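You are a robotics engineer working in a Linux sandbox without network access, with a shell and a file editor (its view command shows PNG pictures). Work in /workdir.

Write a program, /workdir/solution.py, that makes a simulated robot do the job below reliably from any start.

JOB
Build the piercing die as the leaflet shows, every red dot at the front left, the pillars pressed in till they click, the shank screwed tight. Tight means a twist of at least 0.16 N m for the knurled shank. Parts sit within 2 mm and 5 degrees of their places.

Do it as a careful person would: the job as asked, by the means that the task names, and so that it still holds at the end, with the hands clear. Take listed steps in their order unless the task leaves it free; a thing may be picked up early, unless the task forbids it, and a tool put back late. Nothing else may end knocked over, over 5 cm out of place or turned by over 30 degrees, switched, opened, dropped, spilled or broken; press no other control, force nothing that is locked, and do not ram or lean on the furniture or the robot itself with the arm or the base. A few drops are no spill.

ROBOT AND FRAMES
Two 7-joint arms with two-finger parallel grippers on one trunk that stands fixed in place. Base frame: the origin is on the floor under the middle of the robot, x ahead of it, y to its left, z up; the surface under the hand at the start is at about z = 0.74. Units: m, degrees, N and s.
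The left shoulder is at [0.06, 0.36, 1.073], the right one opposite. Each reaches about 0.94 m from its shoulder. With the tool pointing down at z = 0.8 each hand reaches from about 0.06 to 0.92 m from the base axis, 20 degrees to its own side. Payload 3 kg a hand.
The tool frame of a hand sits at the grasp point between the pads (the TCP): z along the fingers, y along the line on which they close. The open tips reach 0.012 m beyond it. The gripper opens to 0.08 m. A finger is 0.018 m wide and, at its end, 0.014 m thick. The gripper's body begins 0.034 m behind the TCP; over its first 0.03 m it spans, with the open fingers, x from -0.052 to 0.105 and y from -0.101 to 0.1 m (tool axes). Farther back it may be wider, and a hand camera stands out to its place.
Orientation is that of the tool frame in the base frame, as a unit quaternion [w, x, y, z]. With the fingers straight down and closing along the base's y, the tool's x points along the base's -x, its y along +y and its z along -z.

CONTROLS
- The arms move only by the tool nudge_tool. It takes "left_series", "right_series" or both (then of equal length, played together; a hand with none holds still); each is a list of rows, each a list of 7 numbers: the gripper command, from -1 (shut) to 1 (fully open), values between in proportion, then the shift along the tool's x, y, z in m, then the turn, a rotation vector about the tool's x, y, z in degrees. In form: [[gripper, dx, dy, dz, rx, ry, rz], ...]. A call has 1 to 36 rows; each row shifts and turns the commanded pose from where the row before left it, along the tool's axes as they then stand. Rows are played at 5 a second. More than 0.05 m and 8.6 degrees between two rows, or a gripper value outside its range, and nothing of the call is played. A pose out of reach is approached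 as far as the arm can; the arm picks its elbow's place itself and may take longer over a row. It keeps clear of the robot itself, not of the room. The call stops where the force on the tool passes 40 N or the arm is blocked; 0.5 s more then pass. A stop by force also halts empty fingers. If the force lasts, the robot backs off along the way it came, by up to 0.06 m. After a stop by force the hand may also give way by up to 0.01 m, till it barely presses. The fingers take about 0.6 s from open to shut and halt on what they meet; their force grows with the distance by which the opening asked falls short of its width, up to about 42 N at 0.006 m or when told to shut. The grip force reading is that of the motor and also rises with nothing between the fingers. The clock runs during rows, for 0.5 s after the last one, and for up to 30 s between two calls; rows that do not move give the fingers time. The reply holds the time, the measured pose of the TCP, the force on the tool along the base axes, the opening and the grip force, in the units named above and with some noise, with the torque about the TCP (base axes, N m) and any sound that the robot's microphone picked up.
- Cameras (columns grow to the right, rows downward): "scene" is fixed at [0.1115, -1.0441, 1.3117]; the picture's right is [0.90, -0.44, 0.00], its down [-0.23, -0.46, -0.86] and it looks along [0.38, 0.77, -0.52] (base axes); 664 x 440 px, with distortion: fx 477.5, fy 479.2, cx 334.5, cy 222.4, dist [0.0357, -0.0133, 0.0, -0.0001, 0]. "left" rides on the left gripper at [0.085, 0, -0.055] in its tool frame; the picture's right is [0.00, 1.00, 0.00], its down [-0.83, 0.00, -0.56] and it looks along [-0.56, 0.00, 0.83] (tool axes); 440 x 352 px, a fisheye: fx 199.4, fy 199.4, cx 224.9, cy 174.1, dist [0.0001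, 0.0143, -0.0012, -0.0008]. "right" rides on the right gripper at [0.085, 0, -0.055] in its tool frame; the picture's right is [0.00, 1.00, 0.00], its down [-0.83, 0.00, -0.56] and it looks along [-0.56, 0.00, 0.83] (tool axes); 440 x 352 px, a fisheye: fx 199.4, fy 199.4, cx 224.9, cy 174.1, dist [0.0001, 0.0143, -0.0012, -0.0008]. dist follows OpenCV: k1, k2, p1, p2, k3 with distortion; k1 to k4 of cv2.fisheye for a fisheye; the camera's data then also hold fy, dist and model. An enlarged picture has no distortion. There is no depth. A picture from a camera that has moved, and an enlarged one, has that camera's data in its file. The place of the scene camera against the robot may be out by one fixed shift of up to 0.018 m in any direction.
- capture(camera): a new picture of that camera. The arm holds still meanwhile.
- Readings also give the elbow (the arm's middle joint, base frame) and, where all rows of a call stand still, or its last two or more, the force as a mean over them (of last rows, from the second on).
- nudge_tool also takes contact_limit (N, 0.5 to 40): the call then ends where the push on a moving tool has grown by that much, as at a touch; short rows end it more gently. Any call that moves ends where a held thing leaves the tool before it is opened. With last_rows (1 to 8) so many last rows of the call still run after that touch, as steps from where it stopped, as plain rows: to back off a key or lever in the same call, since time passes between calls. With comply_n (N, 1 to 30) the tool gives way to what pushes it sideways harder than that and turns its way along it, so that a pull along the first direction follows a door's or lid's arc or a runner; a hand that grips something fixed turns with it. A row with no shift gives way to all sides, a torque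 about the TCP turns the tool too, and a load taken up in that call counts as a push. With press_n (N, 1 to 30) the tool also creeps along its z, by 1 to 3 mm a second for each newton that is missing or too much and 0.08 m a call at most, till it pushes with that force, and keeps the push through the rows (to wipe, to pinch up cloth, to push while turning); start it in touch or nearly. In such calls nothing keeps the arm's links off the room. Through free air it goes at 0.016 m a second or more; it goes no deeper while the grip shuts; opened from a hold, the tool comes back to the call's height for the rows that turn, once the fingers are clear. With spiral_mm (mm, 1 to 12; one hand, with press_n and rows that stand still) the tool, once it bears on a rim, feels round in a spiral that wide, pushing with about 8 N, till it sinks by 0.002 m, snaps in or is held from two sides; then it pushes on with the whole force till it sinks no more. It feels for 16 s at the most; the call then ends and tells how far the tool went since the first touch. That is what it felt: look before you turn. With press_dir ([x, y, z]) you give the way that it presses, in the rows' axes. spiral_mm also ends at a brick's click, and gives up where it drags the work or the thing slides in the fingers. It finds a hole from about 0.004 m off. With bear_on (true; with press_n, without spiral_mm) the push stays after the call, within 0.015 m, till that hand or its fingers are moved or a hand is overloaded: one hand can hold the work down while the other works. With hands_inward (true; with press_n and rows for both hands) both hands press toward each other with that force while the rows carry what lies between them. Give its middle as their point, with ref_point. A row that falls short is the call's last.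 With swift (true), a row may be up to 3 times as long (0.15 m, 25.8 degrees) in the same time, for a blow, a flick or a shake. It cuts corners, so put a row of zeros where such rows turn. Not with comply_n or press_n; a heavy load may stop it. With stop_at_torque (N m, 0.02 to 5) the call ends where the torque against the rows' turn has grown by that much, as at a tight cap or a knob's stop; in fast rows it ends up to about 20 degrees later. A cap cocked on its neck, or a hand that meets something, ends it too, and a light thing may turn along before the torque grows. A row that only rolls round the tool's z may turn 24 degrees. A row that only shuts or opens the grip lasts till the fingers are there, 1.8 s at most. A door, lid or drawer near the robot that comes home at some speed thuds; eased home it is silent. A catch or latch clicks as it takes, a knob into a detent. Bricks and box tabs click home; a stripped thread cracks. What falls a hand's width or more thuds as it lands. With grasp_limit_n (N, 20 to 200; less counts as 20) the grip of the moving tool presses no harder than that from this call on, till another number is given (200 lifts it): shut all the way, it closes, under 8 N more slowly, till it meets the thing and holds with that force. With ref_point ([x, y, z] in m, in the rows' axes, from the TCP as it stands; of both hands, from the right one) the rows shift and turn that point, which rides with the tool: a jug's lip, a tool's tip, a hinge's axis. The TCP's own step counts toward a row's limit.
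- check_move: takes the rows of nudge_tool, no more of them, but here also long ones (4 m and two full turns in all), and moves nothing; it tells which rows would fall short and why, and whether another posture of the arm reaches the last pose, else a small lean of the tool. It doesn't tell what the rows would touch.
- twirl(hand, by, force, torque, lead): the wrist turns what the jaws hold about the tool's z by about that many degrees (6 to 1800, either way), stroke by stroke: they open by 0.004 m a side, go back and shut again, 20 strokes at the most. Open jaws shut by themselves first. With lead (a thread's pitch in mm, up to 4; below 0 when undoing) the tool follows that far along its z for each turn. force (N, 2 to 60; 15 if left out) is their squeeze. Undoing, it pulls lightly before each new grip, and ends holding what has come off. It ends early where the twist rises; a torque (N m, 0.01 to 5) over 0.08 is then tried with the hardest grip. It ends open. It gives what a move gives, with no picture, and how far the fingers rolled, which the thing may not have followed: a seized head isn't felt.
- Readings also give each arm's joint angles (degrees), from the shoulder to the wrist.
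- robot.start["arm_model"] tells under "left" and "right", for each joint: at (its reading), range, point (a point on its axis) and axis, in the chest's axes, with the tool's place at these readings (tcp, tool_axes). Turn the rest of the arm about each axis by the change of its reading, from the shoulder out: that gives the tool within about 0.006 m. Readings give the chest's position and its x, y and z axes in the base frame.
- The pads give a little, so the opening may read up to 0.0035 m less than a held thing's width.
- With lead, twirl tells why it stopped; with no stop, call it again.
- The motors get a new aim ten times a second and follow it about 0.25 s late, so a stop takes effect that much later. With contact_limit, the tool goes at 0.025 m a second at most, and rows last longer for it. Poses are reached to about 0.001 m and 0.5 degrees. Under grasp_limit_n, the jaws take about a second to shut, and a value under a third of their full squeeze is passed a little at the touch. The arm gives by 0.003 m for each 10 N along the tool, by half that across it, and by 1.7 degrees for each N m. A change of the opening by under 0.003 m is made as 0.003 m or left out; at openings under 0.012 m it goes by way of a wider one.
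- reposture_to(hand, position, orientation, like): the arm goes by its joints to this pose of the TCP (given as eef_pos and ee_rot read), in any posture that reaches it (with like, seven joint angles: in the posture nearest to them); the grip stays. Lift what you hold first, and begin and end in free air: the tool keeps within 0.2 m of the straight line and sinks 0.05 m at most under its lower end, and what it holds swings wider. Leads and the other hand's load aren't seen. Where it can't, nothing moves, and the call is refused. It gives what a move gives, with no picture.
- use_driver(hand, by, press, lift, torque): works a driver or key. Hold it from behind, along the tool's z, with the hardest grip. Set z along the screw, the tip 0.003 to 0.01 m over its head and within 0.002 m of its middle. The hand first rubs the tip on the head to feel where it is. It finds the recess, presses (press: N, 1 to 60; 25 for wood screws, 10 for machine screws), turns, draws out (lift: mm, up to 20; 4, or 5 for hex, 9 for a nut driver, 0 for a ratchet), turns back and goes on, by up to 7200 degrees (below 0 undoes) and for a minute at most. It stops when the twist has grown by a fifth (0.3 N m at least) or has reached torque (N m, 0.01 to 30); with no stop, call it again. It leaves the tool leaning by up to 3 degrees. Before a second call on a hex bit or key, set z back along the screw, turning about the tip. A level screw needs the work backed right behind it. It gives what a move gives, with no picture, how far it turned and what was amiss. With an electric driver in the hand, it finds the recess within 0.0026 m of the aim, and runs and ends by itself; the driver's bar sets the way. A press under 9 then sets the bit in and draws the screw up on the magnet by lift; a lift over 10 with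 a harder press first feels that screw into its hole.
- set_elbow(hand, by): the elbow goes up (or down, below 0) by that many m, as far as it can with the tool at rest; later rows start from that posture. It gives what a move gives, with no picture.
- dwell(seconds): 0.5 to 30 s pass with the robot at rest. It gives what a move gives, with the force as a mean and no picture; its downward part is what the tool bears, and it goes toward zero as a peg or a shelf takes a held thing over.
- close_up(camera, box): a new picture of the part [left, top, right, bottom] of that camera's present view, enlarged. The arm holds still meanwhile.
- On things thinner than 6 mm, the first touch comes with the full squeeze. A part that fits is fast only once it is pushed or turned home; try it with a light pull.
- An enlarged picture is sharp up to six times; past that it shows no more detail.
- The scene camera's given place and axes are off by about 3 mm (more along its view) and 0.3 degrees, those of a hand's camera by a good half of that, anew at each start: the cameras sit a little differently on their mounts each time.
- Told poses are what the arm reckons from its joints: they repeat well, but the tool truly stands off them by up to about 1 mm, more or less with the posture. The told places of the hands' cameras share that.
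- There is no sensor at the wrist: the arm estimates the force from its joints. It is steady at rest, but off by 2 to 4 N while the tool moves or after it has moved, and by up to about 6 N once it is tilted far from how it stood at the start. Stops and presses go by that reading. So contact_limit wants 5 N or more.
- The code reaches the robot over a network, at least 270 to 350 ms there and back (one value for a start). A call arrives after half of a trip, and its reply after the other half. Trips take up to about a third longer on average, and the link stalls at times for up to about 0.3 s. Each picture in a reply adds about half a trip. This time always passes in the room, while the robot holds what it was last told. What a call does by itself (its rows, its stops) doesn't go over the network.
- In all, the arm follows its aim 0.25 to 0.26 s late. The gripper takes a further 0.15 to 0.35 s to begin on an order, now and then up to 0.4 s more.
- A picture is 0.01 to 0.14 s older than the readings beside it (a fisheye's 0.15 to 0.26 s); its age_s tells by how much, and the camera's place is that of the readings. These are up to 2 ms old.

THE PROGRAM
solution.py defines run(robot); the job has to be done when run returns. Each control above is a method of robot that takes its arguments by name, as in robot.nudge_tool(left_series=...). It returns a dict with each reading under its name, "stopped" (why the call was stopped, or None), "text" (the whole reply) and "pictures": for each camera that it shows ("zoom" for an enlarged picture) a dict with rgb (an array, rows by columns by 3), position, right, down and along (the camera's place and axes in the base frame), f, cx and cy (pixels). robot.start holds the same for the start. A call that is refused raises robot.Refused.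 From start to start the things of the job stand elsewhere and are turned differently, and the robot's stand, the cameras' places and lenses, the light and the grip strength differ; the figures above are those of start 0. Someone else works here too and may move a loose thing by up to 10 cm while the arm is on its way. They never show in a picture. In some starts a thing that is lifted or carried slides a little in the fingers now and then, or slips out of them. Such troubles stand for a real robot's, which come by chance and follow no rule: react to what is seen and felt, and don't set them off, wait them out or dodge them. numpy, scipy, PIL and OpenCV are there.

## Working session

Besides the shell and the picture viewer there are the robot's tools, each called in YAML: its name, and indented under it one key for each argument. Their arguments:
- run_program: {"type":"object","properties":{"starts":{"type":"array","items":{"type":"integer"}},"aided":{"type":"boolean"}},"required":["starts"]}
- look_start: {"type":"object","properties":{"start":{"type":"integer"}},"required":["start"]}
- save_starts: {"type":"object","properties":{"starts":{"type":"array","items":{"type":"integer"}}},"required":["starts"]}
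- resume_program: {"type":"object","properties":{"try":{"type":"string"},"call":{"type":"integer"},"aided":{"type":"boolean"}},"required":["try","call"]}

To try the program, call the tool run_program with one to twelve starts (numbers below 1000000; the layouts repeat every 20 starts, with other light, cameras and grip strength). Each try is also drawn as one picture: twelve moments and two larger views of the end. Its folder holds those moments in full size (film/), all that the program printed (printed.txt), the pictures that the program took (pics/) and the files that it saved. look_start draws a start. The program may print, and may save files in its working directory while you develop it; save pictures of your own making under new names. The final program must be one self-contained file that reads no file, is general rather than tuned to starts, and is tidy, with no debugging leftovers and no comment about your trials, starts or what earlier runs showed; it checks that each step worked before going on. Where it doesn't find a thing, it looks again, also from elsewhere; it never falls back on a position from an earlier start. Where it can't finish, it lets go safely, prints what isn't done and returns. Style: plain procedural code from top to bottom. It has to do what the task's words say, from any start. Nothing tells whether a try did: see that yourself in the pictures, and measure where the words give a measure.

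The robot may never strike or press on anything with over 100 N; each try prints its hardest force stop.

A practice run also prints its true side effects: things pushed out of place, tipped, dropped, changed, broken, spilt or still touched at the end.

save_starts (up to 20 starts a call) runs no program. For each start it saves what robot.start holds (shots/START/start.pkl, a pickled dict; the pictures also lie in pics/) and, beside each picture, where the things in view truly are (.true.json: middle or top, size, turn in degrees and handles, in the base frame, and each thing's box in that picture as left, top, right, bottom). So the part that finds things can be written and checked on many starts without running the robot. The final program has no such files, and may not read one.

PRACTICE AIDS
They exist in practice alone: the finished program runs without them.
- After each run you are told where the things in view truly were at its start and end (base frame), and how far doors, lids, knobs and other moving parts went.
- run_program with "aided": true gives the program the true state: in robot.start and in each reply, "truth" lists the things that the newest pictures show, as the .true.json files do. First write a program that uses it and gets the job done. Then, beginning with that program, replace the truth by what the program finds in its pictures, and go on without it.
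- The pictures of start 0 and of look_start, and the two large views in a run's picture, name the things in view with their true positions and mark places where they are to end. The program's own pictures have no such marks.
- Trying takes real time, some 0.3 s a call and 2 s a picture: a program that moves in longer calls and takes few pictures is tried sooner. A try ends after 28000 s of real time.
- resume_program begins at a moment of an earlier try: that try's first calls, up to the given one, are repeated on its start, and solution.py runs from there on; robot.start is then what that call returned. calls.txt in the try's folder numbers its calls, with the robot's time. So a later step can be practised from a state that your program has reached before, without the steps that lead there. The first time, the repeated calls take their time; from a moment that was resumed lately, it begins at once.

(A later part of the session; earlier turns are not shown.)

```bash
cd /workdir/dev; cat s8b.py s8c.py m_f.py
```

```text
# ---------------------------------------------------------------- taking

def snapshot(hand, thing, margin=6 * MM):
    return photo(hand, np.vstack([around(corner, margin) for corner in corners_of(thing)]))


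def rename(thing, kind):
    """Let the thing change names with a doubtful one of this kind. Returns whether it did."""
    others = [other for other in LOST + THINGS
              if other["kind"] == kind != thing["kind"] and other["state"] == "loose" and not other.get("sure")]
    if others:
        print(f"What was taken for the {thing['kind']} is the {kind}.")
        others[0].update(SHAPES[thing["kind"]], kind=thing["kind"], sought=False)
        thing.update(SHAPES[kind], kind=kind)
    return bool(others)


def size_seen(thing, pictures):
    """Which of the buttons or punches a standing one looks like."""
    rated = [(0.3, thing["kind"])]
    for kind in [size + " " + last_word(thing) for size in SIZES]:
        score = fit([new_thing(kind, thing["pose"])], pictures, [2, 2, 0, 0, 0, 0], reach=1.5 * MM)
        rated.append((score * (1.5 if kind == thing["kind"] else 1), kind))
    print("  size", [round(score, 2) for score, _ in rated[1:]])  # DEBUG
    return max(rated)[1]


def ring_seen(thing, picture):
    """Whether a collar or spring looks like the one or the other: the brightness swings over a spring's coils."""
    eye = apply(inv(thing["pose"]), picture["pose"][:3, 3])
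    angles = np.arctan2(eye[1], eye[0]) + np.radians([-30, -15, 0, 15, 30])
    points = np.array([(14.5 * np.cos(angle), 14.5 * np.sin(angle), z) for angle in angles for z in range(4, 27)])
    points = apply(thing["pose"], points * MM)
    light = np.where(in_sight(picture, points, thing), colours_at(picture, points)[:, 1], np.nan).reshape(len(angles), -1)
    swings = np.abs(2 * light[:, 3:-3] - light[:, 6:] - light[:, :-6])
    swings = swings[np.isfinite(swings)]
    print("  ripple", len(swings), len(swings) and round(np.median(swings), 3))  # DEBUG
    if len(swings) < 30:
        return thing["kind"]
    thing["sure"] = True
    return "spring" if np.median(swings) > 0.075 else "collar"


def locate(thing, pictures, reach):
    """Fit a thing to the pictures, looking this far round. Raises if the last one does not show it there."""
    before = thing["pose"]
    best_pose(thing, pictures[-1:], grid_poses(before, reach, reach / 10), reach / 8)
    if thing["kind"].startswith(SIZES) and not (is_lying(thing) or thing.get("sure")):
        if rename(thing, size_seen(thing, pictures)):
            raise Trouble("the parts were mixed up")
    play = [2, 2, 0.6, 0, 0, 0 if thing["round"] else 2] if is_level(thing) else [2, 2, 1, 1.5, 1.5, 2]
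    fit([thing], pictures, play, pivot=shift(*middle_of(thing)), reach=1.0 * MM if is_level(thing) else 2 * MM)
    score = fit([thing], pictures[-1:], [0.1, 0.1, 0, 0, 0, 0])
    if is_lying(thing):
        score *= 0.5 + overlap(thing, pictures[-1:])
    print("  look", round(score, 2), DEBUG_six(inv(before) @ thing["pose"]))  # DEBUG
    DEBUG_mark("look " + thing["kind"], thing)  # DEBUG
    if score < 0.22:
        thing["pose"] = before
        lose(thing)
        raise Trouble(f"the {thing['kind']} is not where it was")


def check_dot(thing, picture):
    """Make sure that a plate's red dot is not at its other end."""
    if "dot" in thing and not thing["overturned"]:
        dots = apply(thing["pose"], [thing["dot"], thing["dot"] * [-1, -1, 1]])
        seen, (red, green, _) = in_sight(picture, dots, thing), colours_at(picture, dots).T
        print("  dot", seen, (red - green).round(2))  # DEBUG
        if seen[1] and red[1] - green[1] > 0.1 and not (seen[0] and red[0] - green[0] > 0.05):
            thing["pose"] = thing["pose"] @ turn("z", 180)
            raise Trouble(f"the {thing['kind']} lies the other way round")


def check_neighbours(hand, thing):
    """Make sure that the loose things round this one still stand where they did."""
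    others = [other for other in THINGS if other["state"] == "loose" and other is not thing
              and norm(other["pose"][:3, 3] - thing["pose"][:3, 3]) < 0.1 + other["radius"]]
    if others:
        picture = photo(hand, np.vstack([corners_of(other) for other in others + [thing]]))
        for other in others:
            if len(edges_in(picture, other)) > 0.6 * len(other["edges"]):
                before = other["pose"]
                score = fit([other], [picture], [2, 2, 0, 0, 0, 1], pivot=shift(*middle_of(other)), reach=3 * MM)
                print("  neighbour", other["kind"], round(score, 2), DEBUG_six(inv(before) @ other["pose"])[:2])  # DEBUG
                DEBUG_mark("neighbours", *others)  # DEBUG
                other["pose"] = before
                if score < 0.15:
                    lose(other)
                    raise Trouble(f"the {other['kind']} has been moved")


def close_on(hand, thing, grip, width):
    """Shut the fingers on a thing that is to lie in them like this. Returns whether it is there."""
    set_gap(hand, 0.0)
    excess = READ[hand + "_width"] + 1.0 * MM - width
    if thing["kind"].startswith(SIZES) and width < thing["height"]:
        step = {"button": 3 * MM, "punch": 2 * MM}[last_word(thing)]
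        size = SIZES.index(thing["kind"].split()[0]) + round(excess / step)
        if 0 <= size < len(SIZES) and rename(thing, SIZES[size] + " " + last_word(thing)):
            excess = 0.0
        thing["sure"] = abs(excess) < step / 2
    if abs(excess) > 3.5 * MM:
        return False
    ARM[hand].update(held=thing, grip=grip, width=READ[hand + "_width"], sight=None, misses=0)
    thing["state"] = "held"
    return True


def take(plan):
    """Grip the thing as planned and lift it."""
    hand, thing = plan["hand"], plan["thing"]
    arm = ARM[hand]
    print("take", thing["kind"], DEBUG_plan(plan))  # DEBUG
    park(OTHER[hand])
    if is_askew(hand):
        park(hand)
    thing["pose"], approach = plan["frame"], inv(plan["frame"]) @ plan["take"]
    tips = apply(plan["take"], hand_skin(0.04)[:2 * len(FINGER_SKIN)])[:, 2].min()
    depth = corners_of(thing)[:, 2].max() - tips
    arm["gap"] = min(plan["gap"], 0.08)
    travel(hand, lifted(plan["take"], depth + 0.06))
    pictures = [snapshot(hand, thing, 14 * MM)]
    locate(thing, pictures, 8 * MM)
    check_dot(thing, pictures[0])
    check_neighbours(hand, thing)
    if move(hand, lifted(thing["pose"] @ approach, depth + 8 * MM), step=0.015, contact_limit=12):
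        arm["failed"].append(plan["take"])
        raise Trouble(f"the hand met something above the {thing['kind']}")
    pictures.append(snapshot(hand, thing))
    locate(thing, pictures, 3 * MM)
    if thing["kind"] in ("collar", "spring") and rename(thing, ring_seen(thing, pictures[-1])):
        raise Trouble("the parts were mixed up")
    goal = thing["pose"] @ approach
    if move(hand, goal, step=0.005, contact_limit=9) and measured(hand)[2, 3] > goal[2, 3] + 3 * MM:
        arm["failed"].append(goal)
        lose(thing)
        raise Trouble(f"the fingers met something beside the {thing['kind']}")
    grip, miss = inv(plan["grip"]), apply(inv(goal), measured(hand)[:3, 3])
    thing["stood"] = thing["pose"]
    if not close_on(hand, thing, shift(-miss[0], 0, -miss[2]) @ grip, plan["width"]):
        lose(thing)
        raise Trouble(f"the fingers did not close on the {thing['kind']}")
    check_hold(hand)
    rise = next((rise for rise in np.arange(0.016, 0.06, 0.004) if room_for(hand, lifted(arm["aim"], rise)) > 12 * MM), 0.06)
    move(hand, lifted(arm["aim"], rise), step=0.01)


def drag(thing, hand, pose, way):
    """Pull the thing along the bench under the shut finger tips."""
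    arm, before = ARM[hand], middle_of(thing)
    print("drag", thing["kind"], hand, DEBUG_six(pose), way, READ["time"])  # DEBUG
    park(OTHER[hand])
    set_gap(hand, 0.0)
    travel(hand, lifted(pose, 0.05))
    locate(thing, [snapshot(hand, thing, 14 * MM)], 8 * MM)
    pose = shift(*(middle_of(thing) - before)) @ pose
    move(hand, lifted(pose, 10 * MM), step=0.01, contact_limit=9)
    move(hand, lifted(pose, -6 * MM), step=0.002, contact_limit=7)
    press = {"press_n": 8 if thing["round"] else 20, "press_dir": (-pose[2, :3]).tolist()}
    move(hand, arm["aim"], rest=6, **press)
    move(hand, shift(*way) @ arm["aim"], step=0.004, contact_limit=25, **press)
    move(hand, lifted(arm["aim"], 0.05), step=0.01)
    thing["pose"] = shift(*way) @ thing["pose"]
    thing.pop("stood", None)
    lose(thing)


def check_hold(hand):
    """See how the thing sits between the fingers."""
    arm = ARM[hand]
    thing, before = arm["held"], arm["grip"]
    thing["pose"] = measured(hand) @ before
    picture = snapshot(hand, thing, 10 * MM)
    tool = picture["tool"]
    thing["pose"] = tool @ before
    score = fit([thing], [picture], [0.7, 0.7, 0.7, 0.3, 0.5, 0.3], pivot=tool, reach=1.2 * MM)
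    if arm["sight"] and score < 0.8 * arm["sight"]:
        steady, kept = score, thing["pose"]
        poses = [tool @ shift(x, 0, z) @ turn("y", pitch) @ before for pitch in np.arange(-21, 21.1, 1.5)
                 for x in np.arange(-4, 4.1) * MM for z in np.arange(-4, 20.1) * MM]
        best_pose(thing, [picture], np.array(poses), 0.8 * MM)
        score = fit([thing], [picture], [2, 0.5, 2, 0.3, 3, 0.3], pivot=tool, reach=1.2 * MM)
        print("  slid?", round(steady, 2), round(score, 2), DEBUG_six(inv(tool) @ thing["pose"] @ inv(before)))  # DEBUG
        if score < 1.15 * steady:
            score, thing["pose"] = steady, kept
    arm["grip"] = inv(tool) @ thing["pose"]
    arm["sight"] = arm["sight"] or score
    print("  hold", round(score, 2), DEBUG_six(arm["grip"] @ inv(before)), READ[hand + "_width"])  # DEBUG
    DEBUG_mark("hold", thing)  # DEBUG


def let_go(hand):
    arm = ARM[hand]
    arm["held"] = None
    set_gap(hand, arm["width"] + 9 * MM)


def hand_over(hand):
    """Pass a fallen part to the other hand, which takes it by its top. Returns whether it could."""
    arm, other = ARM[hand], OTHER[hand]
    thing, meeting = arm["held"], plan_meeting(hand)
    if not meeting:
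        return False
    print("hand over", hand, DEBUG_six(meeting[0]), DEBUG_six(inv(arm["grip"]) @ inv(meeting[0]) @ meeting[1]), READ["time"])  # DEBUG
    DEBUG_state("meet")  # DEBUG
    grip = inv(meeting[1]) @ meeting[0] @ arm["grip"]
    travel(hand, meeting[0])
    check_hold(hand)
    goal = thing["pose"] @ inv(grip)
    ARM[other]["gap"] = thing["width"] + 14 * MM
    reposture(other, lifted(goal @ shift(z=-0.06), 1.0 - goal[2, 3]))
    travel(other, goal @ shift(z=-0.06))
    stopped = move(other, goal, step=0.006, contact_limit=8)
    if stopped or not close_on(other, thing, grip, thing["width"]):
        set_gap(other, thing["width"] + 14 * MM)
        move(other, goal @ shift(z=-0.06), step=0.01)
        park(other)
        return False
    let_go(hand)
    move(hand, arm["aim"] @ shift(z=-0.06), step=0.01)
    park(hand)
    if thing["overturned"]:
        ARM[other].update(grip=flipped(thing, grip), misses=2)
        thing.update(face_up(thing))
    check_hold(other)
    return True


# ---------------------------------------------------------------- seating

def seat_of(step):
    return known("lower shoe")[0]["pose"] @ shift(*np.array(step[1:4]) * MM)


def move_die(pose):
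    """Take the lower shoe, with all that is on it, to be at this pose."""
    shoe = known("lower shoe")[0]
    change = pose @ inv(shoe["pose"])
    for thing in [shoe] + [thing for thing in THINGS if thing["state"] == "fitted"]:
        thing["pose"] = change @ thing["pose"]


def sight_die(hand, pictures):
    """Fit the die, as far as it is built, to this hand's pictures."""
    shoe = known("lower shoe")[0]
    move_die(ARM[hand]["shoe"])
    guides = [thing for thing in THINGS if thing["state"] == "fitted" and (thing["kind"] == "pillar" or not thing["round"])]
    before = shoe["pose"]
    score = fit([shoe] + guides, pictures, [1, 1, 0.5, 0, 0, 0.15])
    for thing in THINGS:
        if thing["state"] == "fitted" and not any(thing is guide for guide in guides):
            thing["pose"] = shoe["pose"] @ inv(before) @ thing["pose"]
    print("  die", round(score, 2), DEBUG_six(inv(before) @ shoe["pose"]))  # DEBUG
    DEBUG_mark("die", shoe, *guides)  # DEBUG


def height_over(hand, seat):
    return apply(inv(seat), ARM[hand]["held"]["pose"][:3, 3])[2]


def lower_into(hand, seat, goal, entry):
    """Lower the held part step by step to the goal height over its seat, giving way to what pushes it aside."""
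    arm = ARM[hand]
    height, stalls = entry + 1.5 * MM, 0
    move(hand, lifted(seat, height) @ inv(arm["grip"]), step=0.003)
    calm = force_on(hand)
    while height > goal and stalls < 8:
        push = force_on(hand) - calm
        print("   in", round(height / MM, 1), push.round(1), DEBUG_six(inv(seat) @ arm["held"]["pose"])[:3].round(1))  # DEBUG
        if norm(push[:2]) > 1.8:
            seat = shift(*(0.15 * MM * push[:2])) @ seat
        stalls = stalls + 1 if push[2] > 2.5 else 0
        if push[2] < 2.5 + 2 * max(stalls - 1, 0):
            height = max(height - (1.2 * MM if height > entry - 6 * MM or stalls else 6 * MM), goal)
        move(hand, lifted(seat, height) @ inv(arm["grip"]), step=0.003, trust=0)
    print("   end", round(height / MM, 1), (force_on(hand) - calm).round(1), DEBUG_six(inv(seat) @ arm["held"]["pose"])[:3].round(1))  # DEBUG
    return height_over(hand, seat) < max(goal, 0) + 2.5 * MM


def press_home(hand):
    """Press the held pillar down till it clicks."""
    arm = ARM[hand]
    down = (-arm["aim"][2, :3]).tolist()
    if "snap" not in arm["heard"]:
        move(hand, arm["aim"], rest=10, press_n=30, press_dir=down)
    for step in (1 * MM, 3 * MM, 6 * MM):
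        if "snap" not in arm["heard"]:
            move(hand, lifted(arm["aim"], -24 * MM), step=step)
    return "snap" in arm["heard"]


def twirl(hand, degrees, torque):
    """Turn the shank, which the open fingers then let go of. Returns why that ended, or an empty text."""
    reply = note(ROBOT.twirl(hand=hand, by=degrees, lead=1.5 * np.sign(degrees), torque=torque, force=20))
    ARM[hand].update(aim=measured(hand), gap=READ[hand + "_width"], held=None)
    print("  twirl", DEBUG_short(reply).split("right_grip_force")[-1], DEBUG_six(measured(hand))[:3], force_on(hand))  # DEBUG
    return reply["stopped"] or ""


def screw_tight(hand):
    """Turn the shank in till the twist is well over what is asked. Returns whether it got there."""
    for _ in range(4):
        stopped = twirl(hand, 1080, 0.25)
        if stopped:
            return "torque asked" in stopped
    return False


def insert(hand, step, seat, fall):
    """Bring the held part to its seat in the die and let go of it."""
    arm = ARM[hand]
    thing, spin, entry = arm["held"], inv(seat_of(step)) @ seat, (step[4] - step[3]) * MM
    print("put", step, hand, round(yaw_of(seat @ inv(arm["grip"]))), fall, READ["time"], len(DEBUG_LOG))  # DEBUG
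    move_die(arm["shoe"])
    travel(hand, lifted(seat_of(step) @ spin @ inv(arm["grip"]), entry + 22 * MM))
    pictures = []
    for height in (6 * MM, None):
        check_hold(hand)
        pictures.append(photo(hand, around(lifted(seat_of(step), entry)[:3, 3], 0.05 if thing["round"] else 0.12)))
        sight_die(hand, pictures)
        if height:
            move(hand, lifted(seat_of(step) @ spin @ inv(arm["grip"]), entry + height), step=0.01)
    seat = seat_of(step) @ spin
    DEBUG_state("seat")  # DEBUG
    arm["heard"] = ""
    went = lower_into(hand, seat, 6 * MM if thing["kind"] == "shank" else fall or -1.5 * MM, entry)
    if not went and height_over(hand, seat) > entry - 5 * MM:
        move(hand, lifted(seat, entry + 8 * MM) @ inv(arm["grip"]), step=0.003)
        arm["misses"] += 1
        raise Trouble(f"the {thing['kind']} did not go in")
    if thing["kind"] == "pillar":
        thing["fast"] = press_home(hand)
        print("  click", thing["fast"], DEBUG_six(inv(seat) @ thing["pose"])[:3])  # DEBUG
    if thing["kind"] == "shank":
        DEBUG_state("screw")  # DEBUG
        thing["fast"] = screw_tight(hand)
    else:
        let_go(hand)


def height_seen(hand, thing, seat, entry):
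    """Rise from the part and see how far over its seat it stands. None if it does not show there."""
    pictures, thing["pose"] = [], seat
    for rise in (0.03, 0.05):
        move(hand, lifted(ARM[hand]["aim"], rise), step=rise / 3)
        pictures.append(snapshot(hand, thing, 10 * MM))
        ARM[hand]["gap"] = max(ARM[hand]["gap"], min(thing["width"] + 10 * MM, 0.08))
    best_pose(thing, pictures, np.array([lifted(seat, z) for z in np.arange(-6 * MM, entry + 4 * MM, 0.5 * MM)]), 1 * MM)
    rated = []
    for thing["pose"] in (thing["pose"], seat):
        rated.append((fit([thing], pictures, [1, 1, 3, 0, 0, 0 if thing["round"] else 1]), thing["pose"]))
    score, thing["pose"] = max(rated, key=lambda entry: entry[0])
    print("  after", thing["kind"], round(score, 2), DEBUG_six(inv(seat) @ thing["pose"])[:3])  # DEBUG
    DEBUG_mark("after", thing)  # DEBUG
    return thing["pose"][2, 3] - seat[2, 3] if score > 0.22 else None


def tamp(hand, thing, seat):
    """Push the part down with the finger tips. Returns how far over its seat it then stands."""
    arm = ARM[hand]
    tip = np.array([9 * np.clip(-10 * arm["aim"][2, 0], -1, 1), 0, 12]) * MM
    top = apply(seat, [0, 0, thing["solids"][:, 3].max()])
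    goal = shift(*(top - apply(arm["aim"], tip))) @ arm["aim"]
    set_gap(hand, 0.0)
    move(hand, lifted(goal, max(thing["pose"][2, 3] - seat[2, 3], 0) + 10 * MM), step=0.01, contact_limit=10)
    move(hand, lifted(goal, -8 * MM), step=0.002, contact_limit=12)
    height = apply(measured(hand), tip)[2] - top[2]
    if thing["kind"] == "pillar" and abs(height) < 4 * MM:
        thing["fast"] = press_home(hand)
    print("  tamp", round(height / MM, 1), thing.get("fast"))  # DEBUG
    move(hand, lifted(arm["aim"], 0.03), step=0.01)
    return height


def screw_on(hand, thing, seat, entry):
    """Take hold of the shank where it stands in the boss and turn it on. Returns how far over its seat it ends."""
    arm = ARM[hand]
    arm["gap"] = thing["width"] + 16 * MM
    goal = tool_pose(top_of(thing) - 16 * MM * UP, yaw_of(arm["aim"]))
    if not move(hand, lifted(goal, 0.04)) and not move(hand, goal, step=0.005, contact_limit=9):
        if thing.get("fast"):
            twirl(hand, -540, 1.0)
        thing["fast"] = screw_tight(hand)
    return height_seen(hand, thing, seat, entry)


def put(hand, step, seat, fall):
    """Fit the held part, then see, and if in doubt feel, that it is home."""
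    thing, entry, slipped = ARM[hand]["held"], (step[4] - step[3]) * MM, False
    spin, thing["fast"] = inv(seat_of(step)) @ seat, False
    try:
        insert(hand, step, seat, fall)
    except Trouble:
        if ARM[hand]["held"] or norm(thing["pose"][:2, 3] - seat[:2, 3]) > 0.02:
            raise
        slipped = True
        regain(thing)
    thing["state"], seat = "fitted", seat_of(step) @ spin
    height = height_seen(hand, thing, seat, entry)
    on_pillar = thing["kind"] in ("collar", "spring")
    for felt in (False, True, True):
        fast = thing["fast"] or thing["kind"] not in ("pillar", "shank")
        if height is None or height < -7 * MM:
            thing.update(pose=seat, seat=seat)
            lose(thing)
            raise Trouble(f"the {thing['kind']} is not in its place")
        if fast and abs(height) < (7 * MM if on_pillar else 2.2 * MM) and (felt or on_pillar or not slipped):
            thing["pose"] = seat
            return
        if not on_pillar:
            height = screw_on(hand, thing, seat, entry) if thing["kind"] == "shank" else tamp(hand, thing, seat)
    thing.update(state="loose", pose=lifted(seat, height or 0))
    raise Trouble(f"the {thing['kind']} did not go home")


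def set_down(hand, seat):
    """Put the held part on the bench in this pose."""
    arm = ARM[hand]
    thing = arm["held"]
    print("set down", thing["kind"], DEBUG_six(seat), READ["time"])  # DEBUG
    travel(hand, lifted(seat @ inv(arm["grip"]), 0.03))
    check_hold(hand)
    move(hand, lifted(seat, -2 * MM) @ inv(arm["grip"]), step=0.003, contact_limit=7)
    let_go(hand)
    thing.update(state="loose", pose=seat)
    move(hand, lifted(arm["aim"], 0.04), step=0.015)


# ---------------------------------------------------------------- the job

# For each step of the leaflet: the part, its seat's x, y and z on the lower shoe, and the height at which it enters.
STEPS = ([("dowel", x, y, 12, 24) for x, y, _ in DOWEL_HOLES] + [("die block", 0, 0, 24, 40)]
         + [(size + " button", x, 0, 24, 40) for size, x in zip(SIZES, ROW)]
         + [("pillar", x, 0, 6, 24) for x in (-76, 76)] + [("collar", x, 0, 24, 136) for x in (-76, 76)]
         + [("stripper plate", 0, 0, 54, 136)] + [("spring", x, 0, 62, 136) for x in (-76, 76)]
         + [("punch plate", 0, 0, 94, 136)] + [(size + " punch", x, 0, 58, 104) for size, x in zip(SIZES, ROW)]
         + [("upper shoe", 0, 0, 104, 136), ("shank", 0, 0, 125.5, 137)])


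def rise_for(step):
    return (step[4] - step[3] + 25) * MM


def plan_step(step, things):
    plans = [plan_for(thing, [seat_of(step)], rise_for(step)) for thing in things]
    return min(filter(None, plans), key=lambda plan: plan["cost"], default=None)


def free_spots(thing, on_its_side=False):
    """A few poses on the bench that have room round them and are handy for an arm."""
    x, y = known("lower shoe")[0]["pose"][:2, 3]
    skin, spots, chosen = skin_of(thing["solids"], 12 * MM), [], []
    hand_points = apply(side_grips(thing)[0][1], BODY_SKIN[::3]) if on_its_side else skin[:0]
    for place in [(x + dx, y + dy) for dx in np.arange(-0.19, 0.12, 0.02) for dy in np.arange(-0.51, 0.52, 0.03)]:
        hand = nearer_hand(place[1])
        away = norm(place - ARM[hand]["points"][0][:2])
        if on_its_side:
            middle = heading(hand, shift(*place)) - 45 * SIDE[hand]
            poses = [lying(thing["kind"], *place, middle + yaw) for yaw in (-75, 75)]
        else:
            poses = [standing(*place, yaw) for yaw in ((0,) if thing["round"] else (-90, 0))]
        for pose in poses:
            points = apply(pose, skin)
            room = min(clearance(points, [thing], 0.07), 0.015 + clearance(apply(pose, hand_points), [thing], 0.07))
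            edge = points[:, 0].min() - x + 0.22
            if room > 0.025 and edge > 0 and norm(place - thing.get("stood", thing["pose"])[:2, 3]) > 0.04:
                spots.append((abs(away - 0.5) - 4 * room - 2 * min(edge, 0.1) + 0.1 * abs(place[1] - y), pose))
    for _, pose in sorted(spots, key=lambda entry: entry[0]):
        if len(chosen) < 6 and all(np.abs(pose - old).max() > 0.06 for old in chosen):
            chosen.append(pose)
    return chosen


def plan_aside(thing):
    """A way to move the thing to a free spot, or None."""
    return plan_for(thing, free_spots(thing), 0.05)


def plan_room(step):
    """A way to move aside what hinders the step's part, or else that part itself."""
    others = [other for other in THINGS if other["state"] == "loose"]
    for thing in known(step[0], "loose"):
        others.sort(key=lambda other: distance_to(thing["solids"], apply(inv(thing["pose"]), corners_of(other))).min())
        near = [other for other in others if other is not thing][:4]
        for away in [[]] + [[other] for other in near] + [near[:count] for count in (2, 3, 4)]:
            for other in away:
                other["state"] = "held"
            helps = plan_aside(thing) if not away else plan_step(step, [thing]) or plan_aside(thing)
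            for other in away:
                other["state"] = "loose"
            plan = helps and (plan_aside(away[-1]) if away else helps)
            if plan:
                return plan
    return None


def in_the_way(step):
    """The loose parts of other steps that lie where this one's part is to go."""
    points = apply(seat_of(step), skin_of(SHAPES[step[0]]["solids"], 6 * MM))
    return [thing for thing in THINGS if thing["state"] == "loose" and thing["kind"] != step[0]
            and clearance(points, [other for other in THINGS if other is not thing]) < 5 * MM]


def back_off():
    """Raise the empty hands from whatever they were doing."""
    for hand, arm in ARM.items():
        if not arm["held"]:
            if arm["aim"][2, 3] < 1.0:
                if arm["gap"] < READ[hand + "_width"] + 4 * MM and READ[hand + "_width"] > 4 * MM:
                    set_gap(hand, READ[hand + "_width"] + 10 * MM)
                move(hand, lifted(arm["aim"], 1.02 - arm["aim"][2, 3]), step=0.02)
            arm["gap"] = 0.08


def is_crosswise(hand):
    """Whether the held part's axis lies across the fingers."""
    return ARM[hand]["held"]["round"] and ARM[hand]["grip"][2, 2] > -0.66


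def put_aside(hand):
    way = way_from_grip(hand, free_spots(ARM[hand]["held"], is_crosswise(hand)), 0.05)
    if not way:
        raise Trouble(f"there is no room to put the {ARM[hand]['held']['kind']} down")
    set_down(hand, way[0])


def drop_gently(hand):
    """Lower the held part till it touches what is under it, and let go."""
    arm = ARM[hand]
    height = corners_of(arm["held"])[:, 2].min() - TABLE
    move(hand, lifted(arm["aim"], -height), step=0.005, contact_limit=7)
    arm["held"]["state"] = "loose"
    let_go(hand)


def is_home(thing, seat):
    """Whether a part that only has to rest in its seat does so."""
    off = inv(seat) @ thing["pose"]
    return (thing["kind"] not in ("pillar", "shank") and norm(off[:3, 3]) < 2 * MM and tilt_of(off) < 3
            and (thing["round"] or abs(yaw_of(off)) < 3))


def go_on_with(step):
    """Do the next thing that the step needs. Returns whether the step is done."""
    for hand, arm in ARM.items():
        if arm["held"]:
            if is_crosswise(hand) or arm["held"]["overturned"]:
                if not hand_over(hand):
                    put_aside(hand)
                return False
            way = arm["held"]["kind"] == step[0] and arm["misses"] < 2 and way_from_grip(hand, [seat_of(step)], rise_for(step))
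            if way:
                put(hand, step, *way)
            else:
                put_aside(hand)
            return bool(way)
    things = known(step[0], "loose")
    for thing in LOST:
        if not thing.get("sought") or (thing["kind"] == step[0] and not things):
            DEBUG_state("search")  # DEBUG
            search(thing)
            return False
    for thing in things:
        if is_home(thing, seat_of(step)):
            thing.update(state="fitted", pose=seat_of(step))
            return True
    hindrances = in_the_way(step)
    plan = plan_aside(hindrances[0]) if hindrances else plan_step(step, things) or plan_room(step)
    if plan:
        take(plan)
        return False
    for thing in hindrances[:1] or things:
        plan = plan_drag(thing)
        if plan:
            drag(thing, *plan)
            return False
    for thing in hindrances[:1] or things:
        thing.pop("stood", None)
        lose(thing)
    raise Trouble(f"there is no way to grip the {step[0]}")


def do_step(step):
    DEBUG_state(STEPS.index(step))  # DEBUG
    troubles = 0
    for _ in range(60):
        try:
            DEBUG_step[0] = STEPS.index(step)  # DEBUG
            if troubles < 7 and go_on_with(step):
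                return
            if any(thing.get("sought") and thing["kind"] == step[0] for thing in LOST) and not known(step[0], "loose"):
                troubles += 4
        except (Trouble, ROBOT.Refused) as trouble:
            troubles += 1
            print(f"Trying again, as {trouble}.")
            print("   at", READ["time"], "pic", len(DEBUG_LOG), [DEBUG_six(t["pose"]) for t in LOST])  # DEBUG
            back_off()
    raise Trouble(f"the {step[0]} could not be brought to its place")


def leave():
    """Put down what a hand still holds and take both hands away from the work."""
    for hand, arm in ARM.items():
        for action in (put_aside, drop_gently):
            try:
                if arm["held"]:
                    action(hand)
            except Trouble as trouble:
                print(f"While letting go: {trouble}.")
    back_off()
    for hand in SIDE:
        try:
            park(hand)
        except Trouble as trouble:
            print(f"While withdrawing: {trouble}.")


def run(robot):
    robot = DEBUG_Robot(robot)  # DEBUG
    set_up(robot)
    to_do = list(STEPS)
    try:
        survey()
        while to_do:
            do_step(to_do[0])
            to_do.pop(0)
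        print("The die is built.")
        print("Done", READ["time"])  # DEBUG
    except (Trouble, robot.Refused) as trouble:
        print(f"Stopping, as {trouble}. Not fitted: {', '.join(step[0] for step in to_do)}.")
    finally:
        DEBUG_dump()  # DEBUG
        leave()
```

```bash
cd /workdir/dev; cat tl.py dbg.py m_d.py m_r.py mkres.py lg.sh; nproc; free -g
```

```text
import sys; sys.path.insert(0,'/workdir/dev')
from prog import *
import prog
from show import *
from data import *
def draw(p,things,sc=2,gamma=.7,all=False):
    im=cv2.resize((255*(p['rgb']/255.)**gamma).astype(np.uint8),None,fx=sc,fy=sc,interpolation=cv2.INTER_CUBIC)
    for t in things:
        e=edges_in(p,t)
        for u in (project(p,apply(t['pose'],e[:,:3]))+.5)*sc-.5:
            if abs(u).max()<5000: cv2.circle(im,(int(round(u[0])),int(round(u[1]))),1 if sc>1 else 0,(0,255,0),-1)
    return im
CAM=inv(np.array(tool_pose([0,0,0])))@np.eye(4)
def old(p):
    told=camera_pose(p); s=p['state']; h=p['hand']
    w,x,y,z=s[h+'_ee_rot']; T=shift(*s[h+'_eef_pos']); T[:3,:3]=Rotation.from_quat([x,y,z,w]).as_matrix()
    return dict(rgb=p['rgb'],f=p['f'],centre=np.array([p['cx'],p['cy']])-.5,told=told,pose=told.copy(),tool=T,hand=h,width=0.08,tag=p['tag'])
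def kind_of(n):
    return {'stop collar':'collar','pillar spring':'spring','upper die shoe':'upper shoe'}.get(n,n.replace('die button','button'))
def true_things(i):
    return [new_thing(kind_of(t['name']),standing(t['centre'][0],t['centre'][1],t['yaw'],t['foot_top_z'][0])) for t in truth(i)]
def six(P): return np.r_[P[:3,3]*1000,np.degrees(Rotation.from_matrix(P[:3,:3]).as_rotvec())].round(2)
class R0:
    def __init__(s,i): s.start=start(i)
def survey(i):
    L=load(f'/workdir/runs/00{7+i//10}_start{i}')
    for p in L: p['centre']=p['centre']-.5
    return L
def restore(run):
    i=int(run.split('start')[1]); set_up(R0(i%20)); S=pickle.load(open(f'/workdir/runs/{run}/state.pkl','rb'))
    for h in SIDE: ARM[h].update(S['arm'][h])
    THINGS[:]=[new_thing(k,P,s) for k,s,P in S['things']]
    return load('/workdir/runs/'+run)
def marked(p,sc=1.0,g=.75):
    im=cv2.resize((255*(p['rgb']/255.)**g).astype(np.uint8),None,fx=sc,fy=sc,interpolation=cv2.INTER_CUBIC)
    for f in p.get('fits',[]):
        for u in (f+.5)*sc-.5:
            if abs(u).max()<5000: cv2.circle(im,(int(round(u[0])),int(round(u[1]))),1,(0,255,0),-1)
    return lab(im,f"{p['n']} {p.get('tag','')}")
import pickle, time
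np.set_printoptions(suppress=True, precision=4, linewidth=200)
DEBUG_LOG = []
def DEBUG_light(p):
    if "jpg" in p: return p
    q = {k: v for k, v in p.items() if k in ("f", "centre", "told", "pose", "tool", "hand", "width", "n", "time", "tag", "things", "fits", "place")}
    q["jpg"] = cv2.imencode(".jpg", p["rgb"][..., ::-1], [cv2.IMWRITE_JPEG_QUALITY, 97, cv2.IMWRITE_JPEG_SAMPLING_FACTOR, cv2.IMWRITE_JPEG_SAMPLING_FACTOR_444])[1]
    return q
def DEBUG_keep(picture):
    picture["n"] = len(DEBUG_LOG); picture["time"] = READ["time"]
    picture["things"]=[(t['kind'],t['state'],t['pose'].copy()) for t in THINGS]
    if DEBUG_LOG: DEBUG_LOG[-1]=DEBUG_light(DEBUG_LOG[-1])
    DEBUG_LOG.append(picture)
def DEBUG_dump():
    pickle.dump([DEBUG_light(p) for p in DEBUG_LOG], open("log.pkl", "wb"))

DEBUG_V=[0]
def DEBUG_rated(things,rated):
    if DEBUG_V[0] and things: print('   ',things[0]['pose'][:2,3].round(3),[(t['kind'],round(s,2)) for s,t in rated],[t.get('DEBUG_colour') for t in things[:1]])
def DEBUG_six(P): return np.r_[P[:3,3]*1000,np.degrees(Rotation.from_matrix(P[:3,:3]).as_rotvec())].round(2)
DEBUG_CALLS=[]
def DEBUG_reply(hand,r,goal,options):
    err=((ARM[hand]['bias']+r[hand+'_eef_pos']-goal[:3,3])*1000).round(1)
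    extra={k:v for k,v in r.items() if 'heard' in k}
    w,x,y,z=r[hand+'_ee_rot']; rot=np.degrees((Rotation.from_matrix(goal[:3,:3]).inv()*Rotation.from_quat([x,y,z,w])).as_rotvec()).round(1)
    line=f"{r['time']:.1f} {hand} {options} err {err} {rot} F {r[hand+'_force']} T {r[hand+'_torque']} w {r[hand+'_width']} q {np.round(r[hand+'_joint angles']).astype(int)} {(r['stopped'] or '').replace('the force on the tool','F')[:60]} {extra}"
    DEBUG_CALLS.append(line)
    if r['stopped'] or 'press_n' in options or extra: print('     ',line)
def DEBUG_mark(tag,*things):
    p=DEBUG_LOG[-1]; p['tag']=tag
    p['fits']=[project(p,apply(t['pose'],edges_in(p,t)[:,:3])).astype(np.float32) for t in things]
    p['things']=[(t['kind'],t['state'],t['pose'].copy()) for t in THINGS]
def DEBUG_plan(p):
    g=p['grip']; return f"{p['hand']} cost {p['cost']:.1f} grip {(g[:3,3]*1000).round(1)} pitch {np.degrees(np.arcsin(g[2,0])):.0f} yaw {yaw_of(p['take']):.0f} gap {p['gap']*1000:.0f} t={READ['time']:.0f} pic {len(DEBUG_LOG)}"
_dump=DEBUG_dump
def DEBUG_dump():
    _dump(); open('moves.txt','w').write('\n'.join(DEBUG_CALLS))
    pickle.dump(dict(things=[(t['kind'],t['state'],t['pose']) for t in THINGS],arm={h:{k:ARM[h].get(k) for k in('mount','bench','shoe')} for h in ARM}),open('state.pkl','wb'))
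def DEBUG_short(r):
    return " | ".join(l for l in r["text"].split("\n") if not any(w in l for w in ("chest","joint angles","elbow","ee_rot")))

import copy
DEBUG_N=[0]; DEBUG_step=[0]; DEBUG_STATES=[]
class DEBUG_Robot:
    def __init__(s,r): s.r=r
    def __getattr__(s,k):
        v=getattr(s.r,k)
        if k in('start','Refused'): return v
        def f(**a):
            DEBUG_N[0]+=1; return v(**a)
        return f
def DEBUG_state(tag):
    keep=lambda t:{k:v for k,v in t.items() if k not in SHAPES[t['kind']]}
    arm={h:{**a,'held':a['held'] and [t is a['held'] for t in THINGS].index(True),'lens':{**a['lens'],'rgb':a['lens']['rgb'].shape}} for h,a in ARM.items()}
    DEBUG_STATES.append((tag,DEBUG_N[0],tag if isinstance(tag,int) else DEBUG_step[0],pickle.dumps(([keep(t) for t in THINGS],[keep(t) for t in LOST],arm,READ))))
    pickle.dump(DEBUG_STATES,open('states.pkl','wb'))
def DEBUG_restore(robot,n,blob):
    global ROBOT
    ROBOT=DEBUG_Robot(robot); DEBUG_N[0]=n
    T,Lo,arm,R=pickle.loads(blob)
    mk=lambda t:(face_down if t.get('overturned') else face_up)({**t,**SHAPES[t['kind']]}); THINGS[:]=map(mk,T); LOST[:]=map(mk,Lo); READ.update(R)
    for h,a in arm.items(): ARM[h]={'failed':[],**a,'held':None if a['held'] is None else THINGS[a['held']],'lens':{**a['lens'],'rgb':np.zeros(a['lens']['rgb'],np.uint8)}}

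import builtins
def print(*a,**k):
    if DEBUG_N[0]:
        with open('out.txt','a') as f: builtins.print(*a,file=f)
        if str(a[0]).startswith(('Try','TROUBLE','Stop','Done','The l','The r','While','What','Look')) and 'DROP' not in str(a[0]): builtins.print(str(a[0])[:90],*a[1:])
    else: builtins.print(*a,**k)
import random
_move, _travel = move, travel
DROP = {"left": {}, "on": False}
def travel(hand, goal, *a):
    DROP["on"] = True
    try: _travel(hand, goal, *a)
    finally: DROP["on"] = False
def move(hand, *poses, **k):
    arm = ARM[hand]; i = DEBUG_step[0]
    if DROP["on"] and arm["held"] and DROP["left"].get(i) and len(poses) > 6:
        DROP["left"][i] = 0
        n = max(3, int(len(poses) * RND.choice([0.15, 0.2, 0.3, 0.4, 0.55, 0.8])))
        rows = rows_along(arm["aim"], poses[:n + 3], 0.0, k.get("step", .04))[:36]
        for r in rows[-4:]: r[0] = float(min((arm["width"] + 0.012) / 0.04 - 1, 1))
        DEBUG_state("drop")
        note(ROBOT.nudge_tool(**{hand + "_series": rows})); arm["aim"] = measured(hand)
        thing = arm["held"]; thing["pose"] = measured(hand) @ arm["grip"]; arm["held"] = None; arm["gap"] = READ[hand + "_width"]
        lose(thing); print("DROPPED", thing["kind"], DEBUG_six(thing["pose"]))
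        raise Trouble(f"DROP {thing['kind']}")
    return _move(hand, *poses, **k)
def run(robot):
    global RND
    RND = random.Random(int(robot.start["left_eef_pos"][0] * 1e4) + int(robot.start["pictures"]["left"]["rgb"].sum()))
    set_up(DEBUG_Robot(robot))
    DROP["left"].update({i: RND.random() < 0.35 for i in range(len(STEPS))})
    try:
        survey()
        for step in STEPS:
            try: do_step(step)
            except Trouble as e:
                print("TROUBLE", e); DEBUG_dump(); leave()
                if last_word({"kind": step[0]}) not in ("dowel", "button", "punch"): break
        print("Done", READ["time"])
    except Trouble as e: print("TROUBLE",e)
    finally:
        DEBUG_dump()
    leave()
def run(robot):
    DEBUG_restore(robot,*RES)
    try:
        for step in STEPS[FIRST:]: do_step(step)
        print("Done", READ["time"])
    except Trouble as e: print("TROUBLE",e)
    finally:
        DEBUG_dump()
    leave()
import sys,pickle,subprocess,base64,zlib
# mkres.py RUN TAG[:k] [main]  -> solution.py resuming at that state
S=pickle.load(open(f'/workdir/runs/{sys.argv[1]}/states.pkl','rb')); tag,_,k=sys.argv[2].partition(':')
e=[s for s in S if str(s[0])==tag][int(k or 0)]; n,t,blob=e[1],e[2] if len(e)>3 else e[0],e[-1]
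open('/tmp/res.py','w').write(f"import base64,zlib\nRES=({n},zlib.decompress(base64.b64decode({base64.b64encode(zlib.compress(blob))!r})))\nFIRST={t!r}\n")
subprocess.run(['./build.sh','/tmp/res.py',sys.argv[3] if len(sys.argv)>3 else 'm_r.py']); print('resume',sys.argv[1],'call',n)
#!/bin/bash
# lg.sh RUN [from-regex] [lines]
grep -v "^   in\|  hold\|  die\|  look\|neighbour\|   end\|   guess\|^stock\|lean\|^   at\|press_n\|  click" /workdir/runs/$1/out.txt | awk -v p="${2:-.}" '$0~p{f=1} f' | uniq | sed 's/  */ /g; s/stopped in row [0-9]* (.* hand)://; s/ T \[[^]]*\]//' | cut -c1-${4:-150} | head -${3:-60}
2
               total        used        free      shared  buff/cache   available
Mem:               3           0           3           0           0           3
Swap:              0           0           0
```

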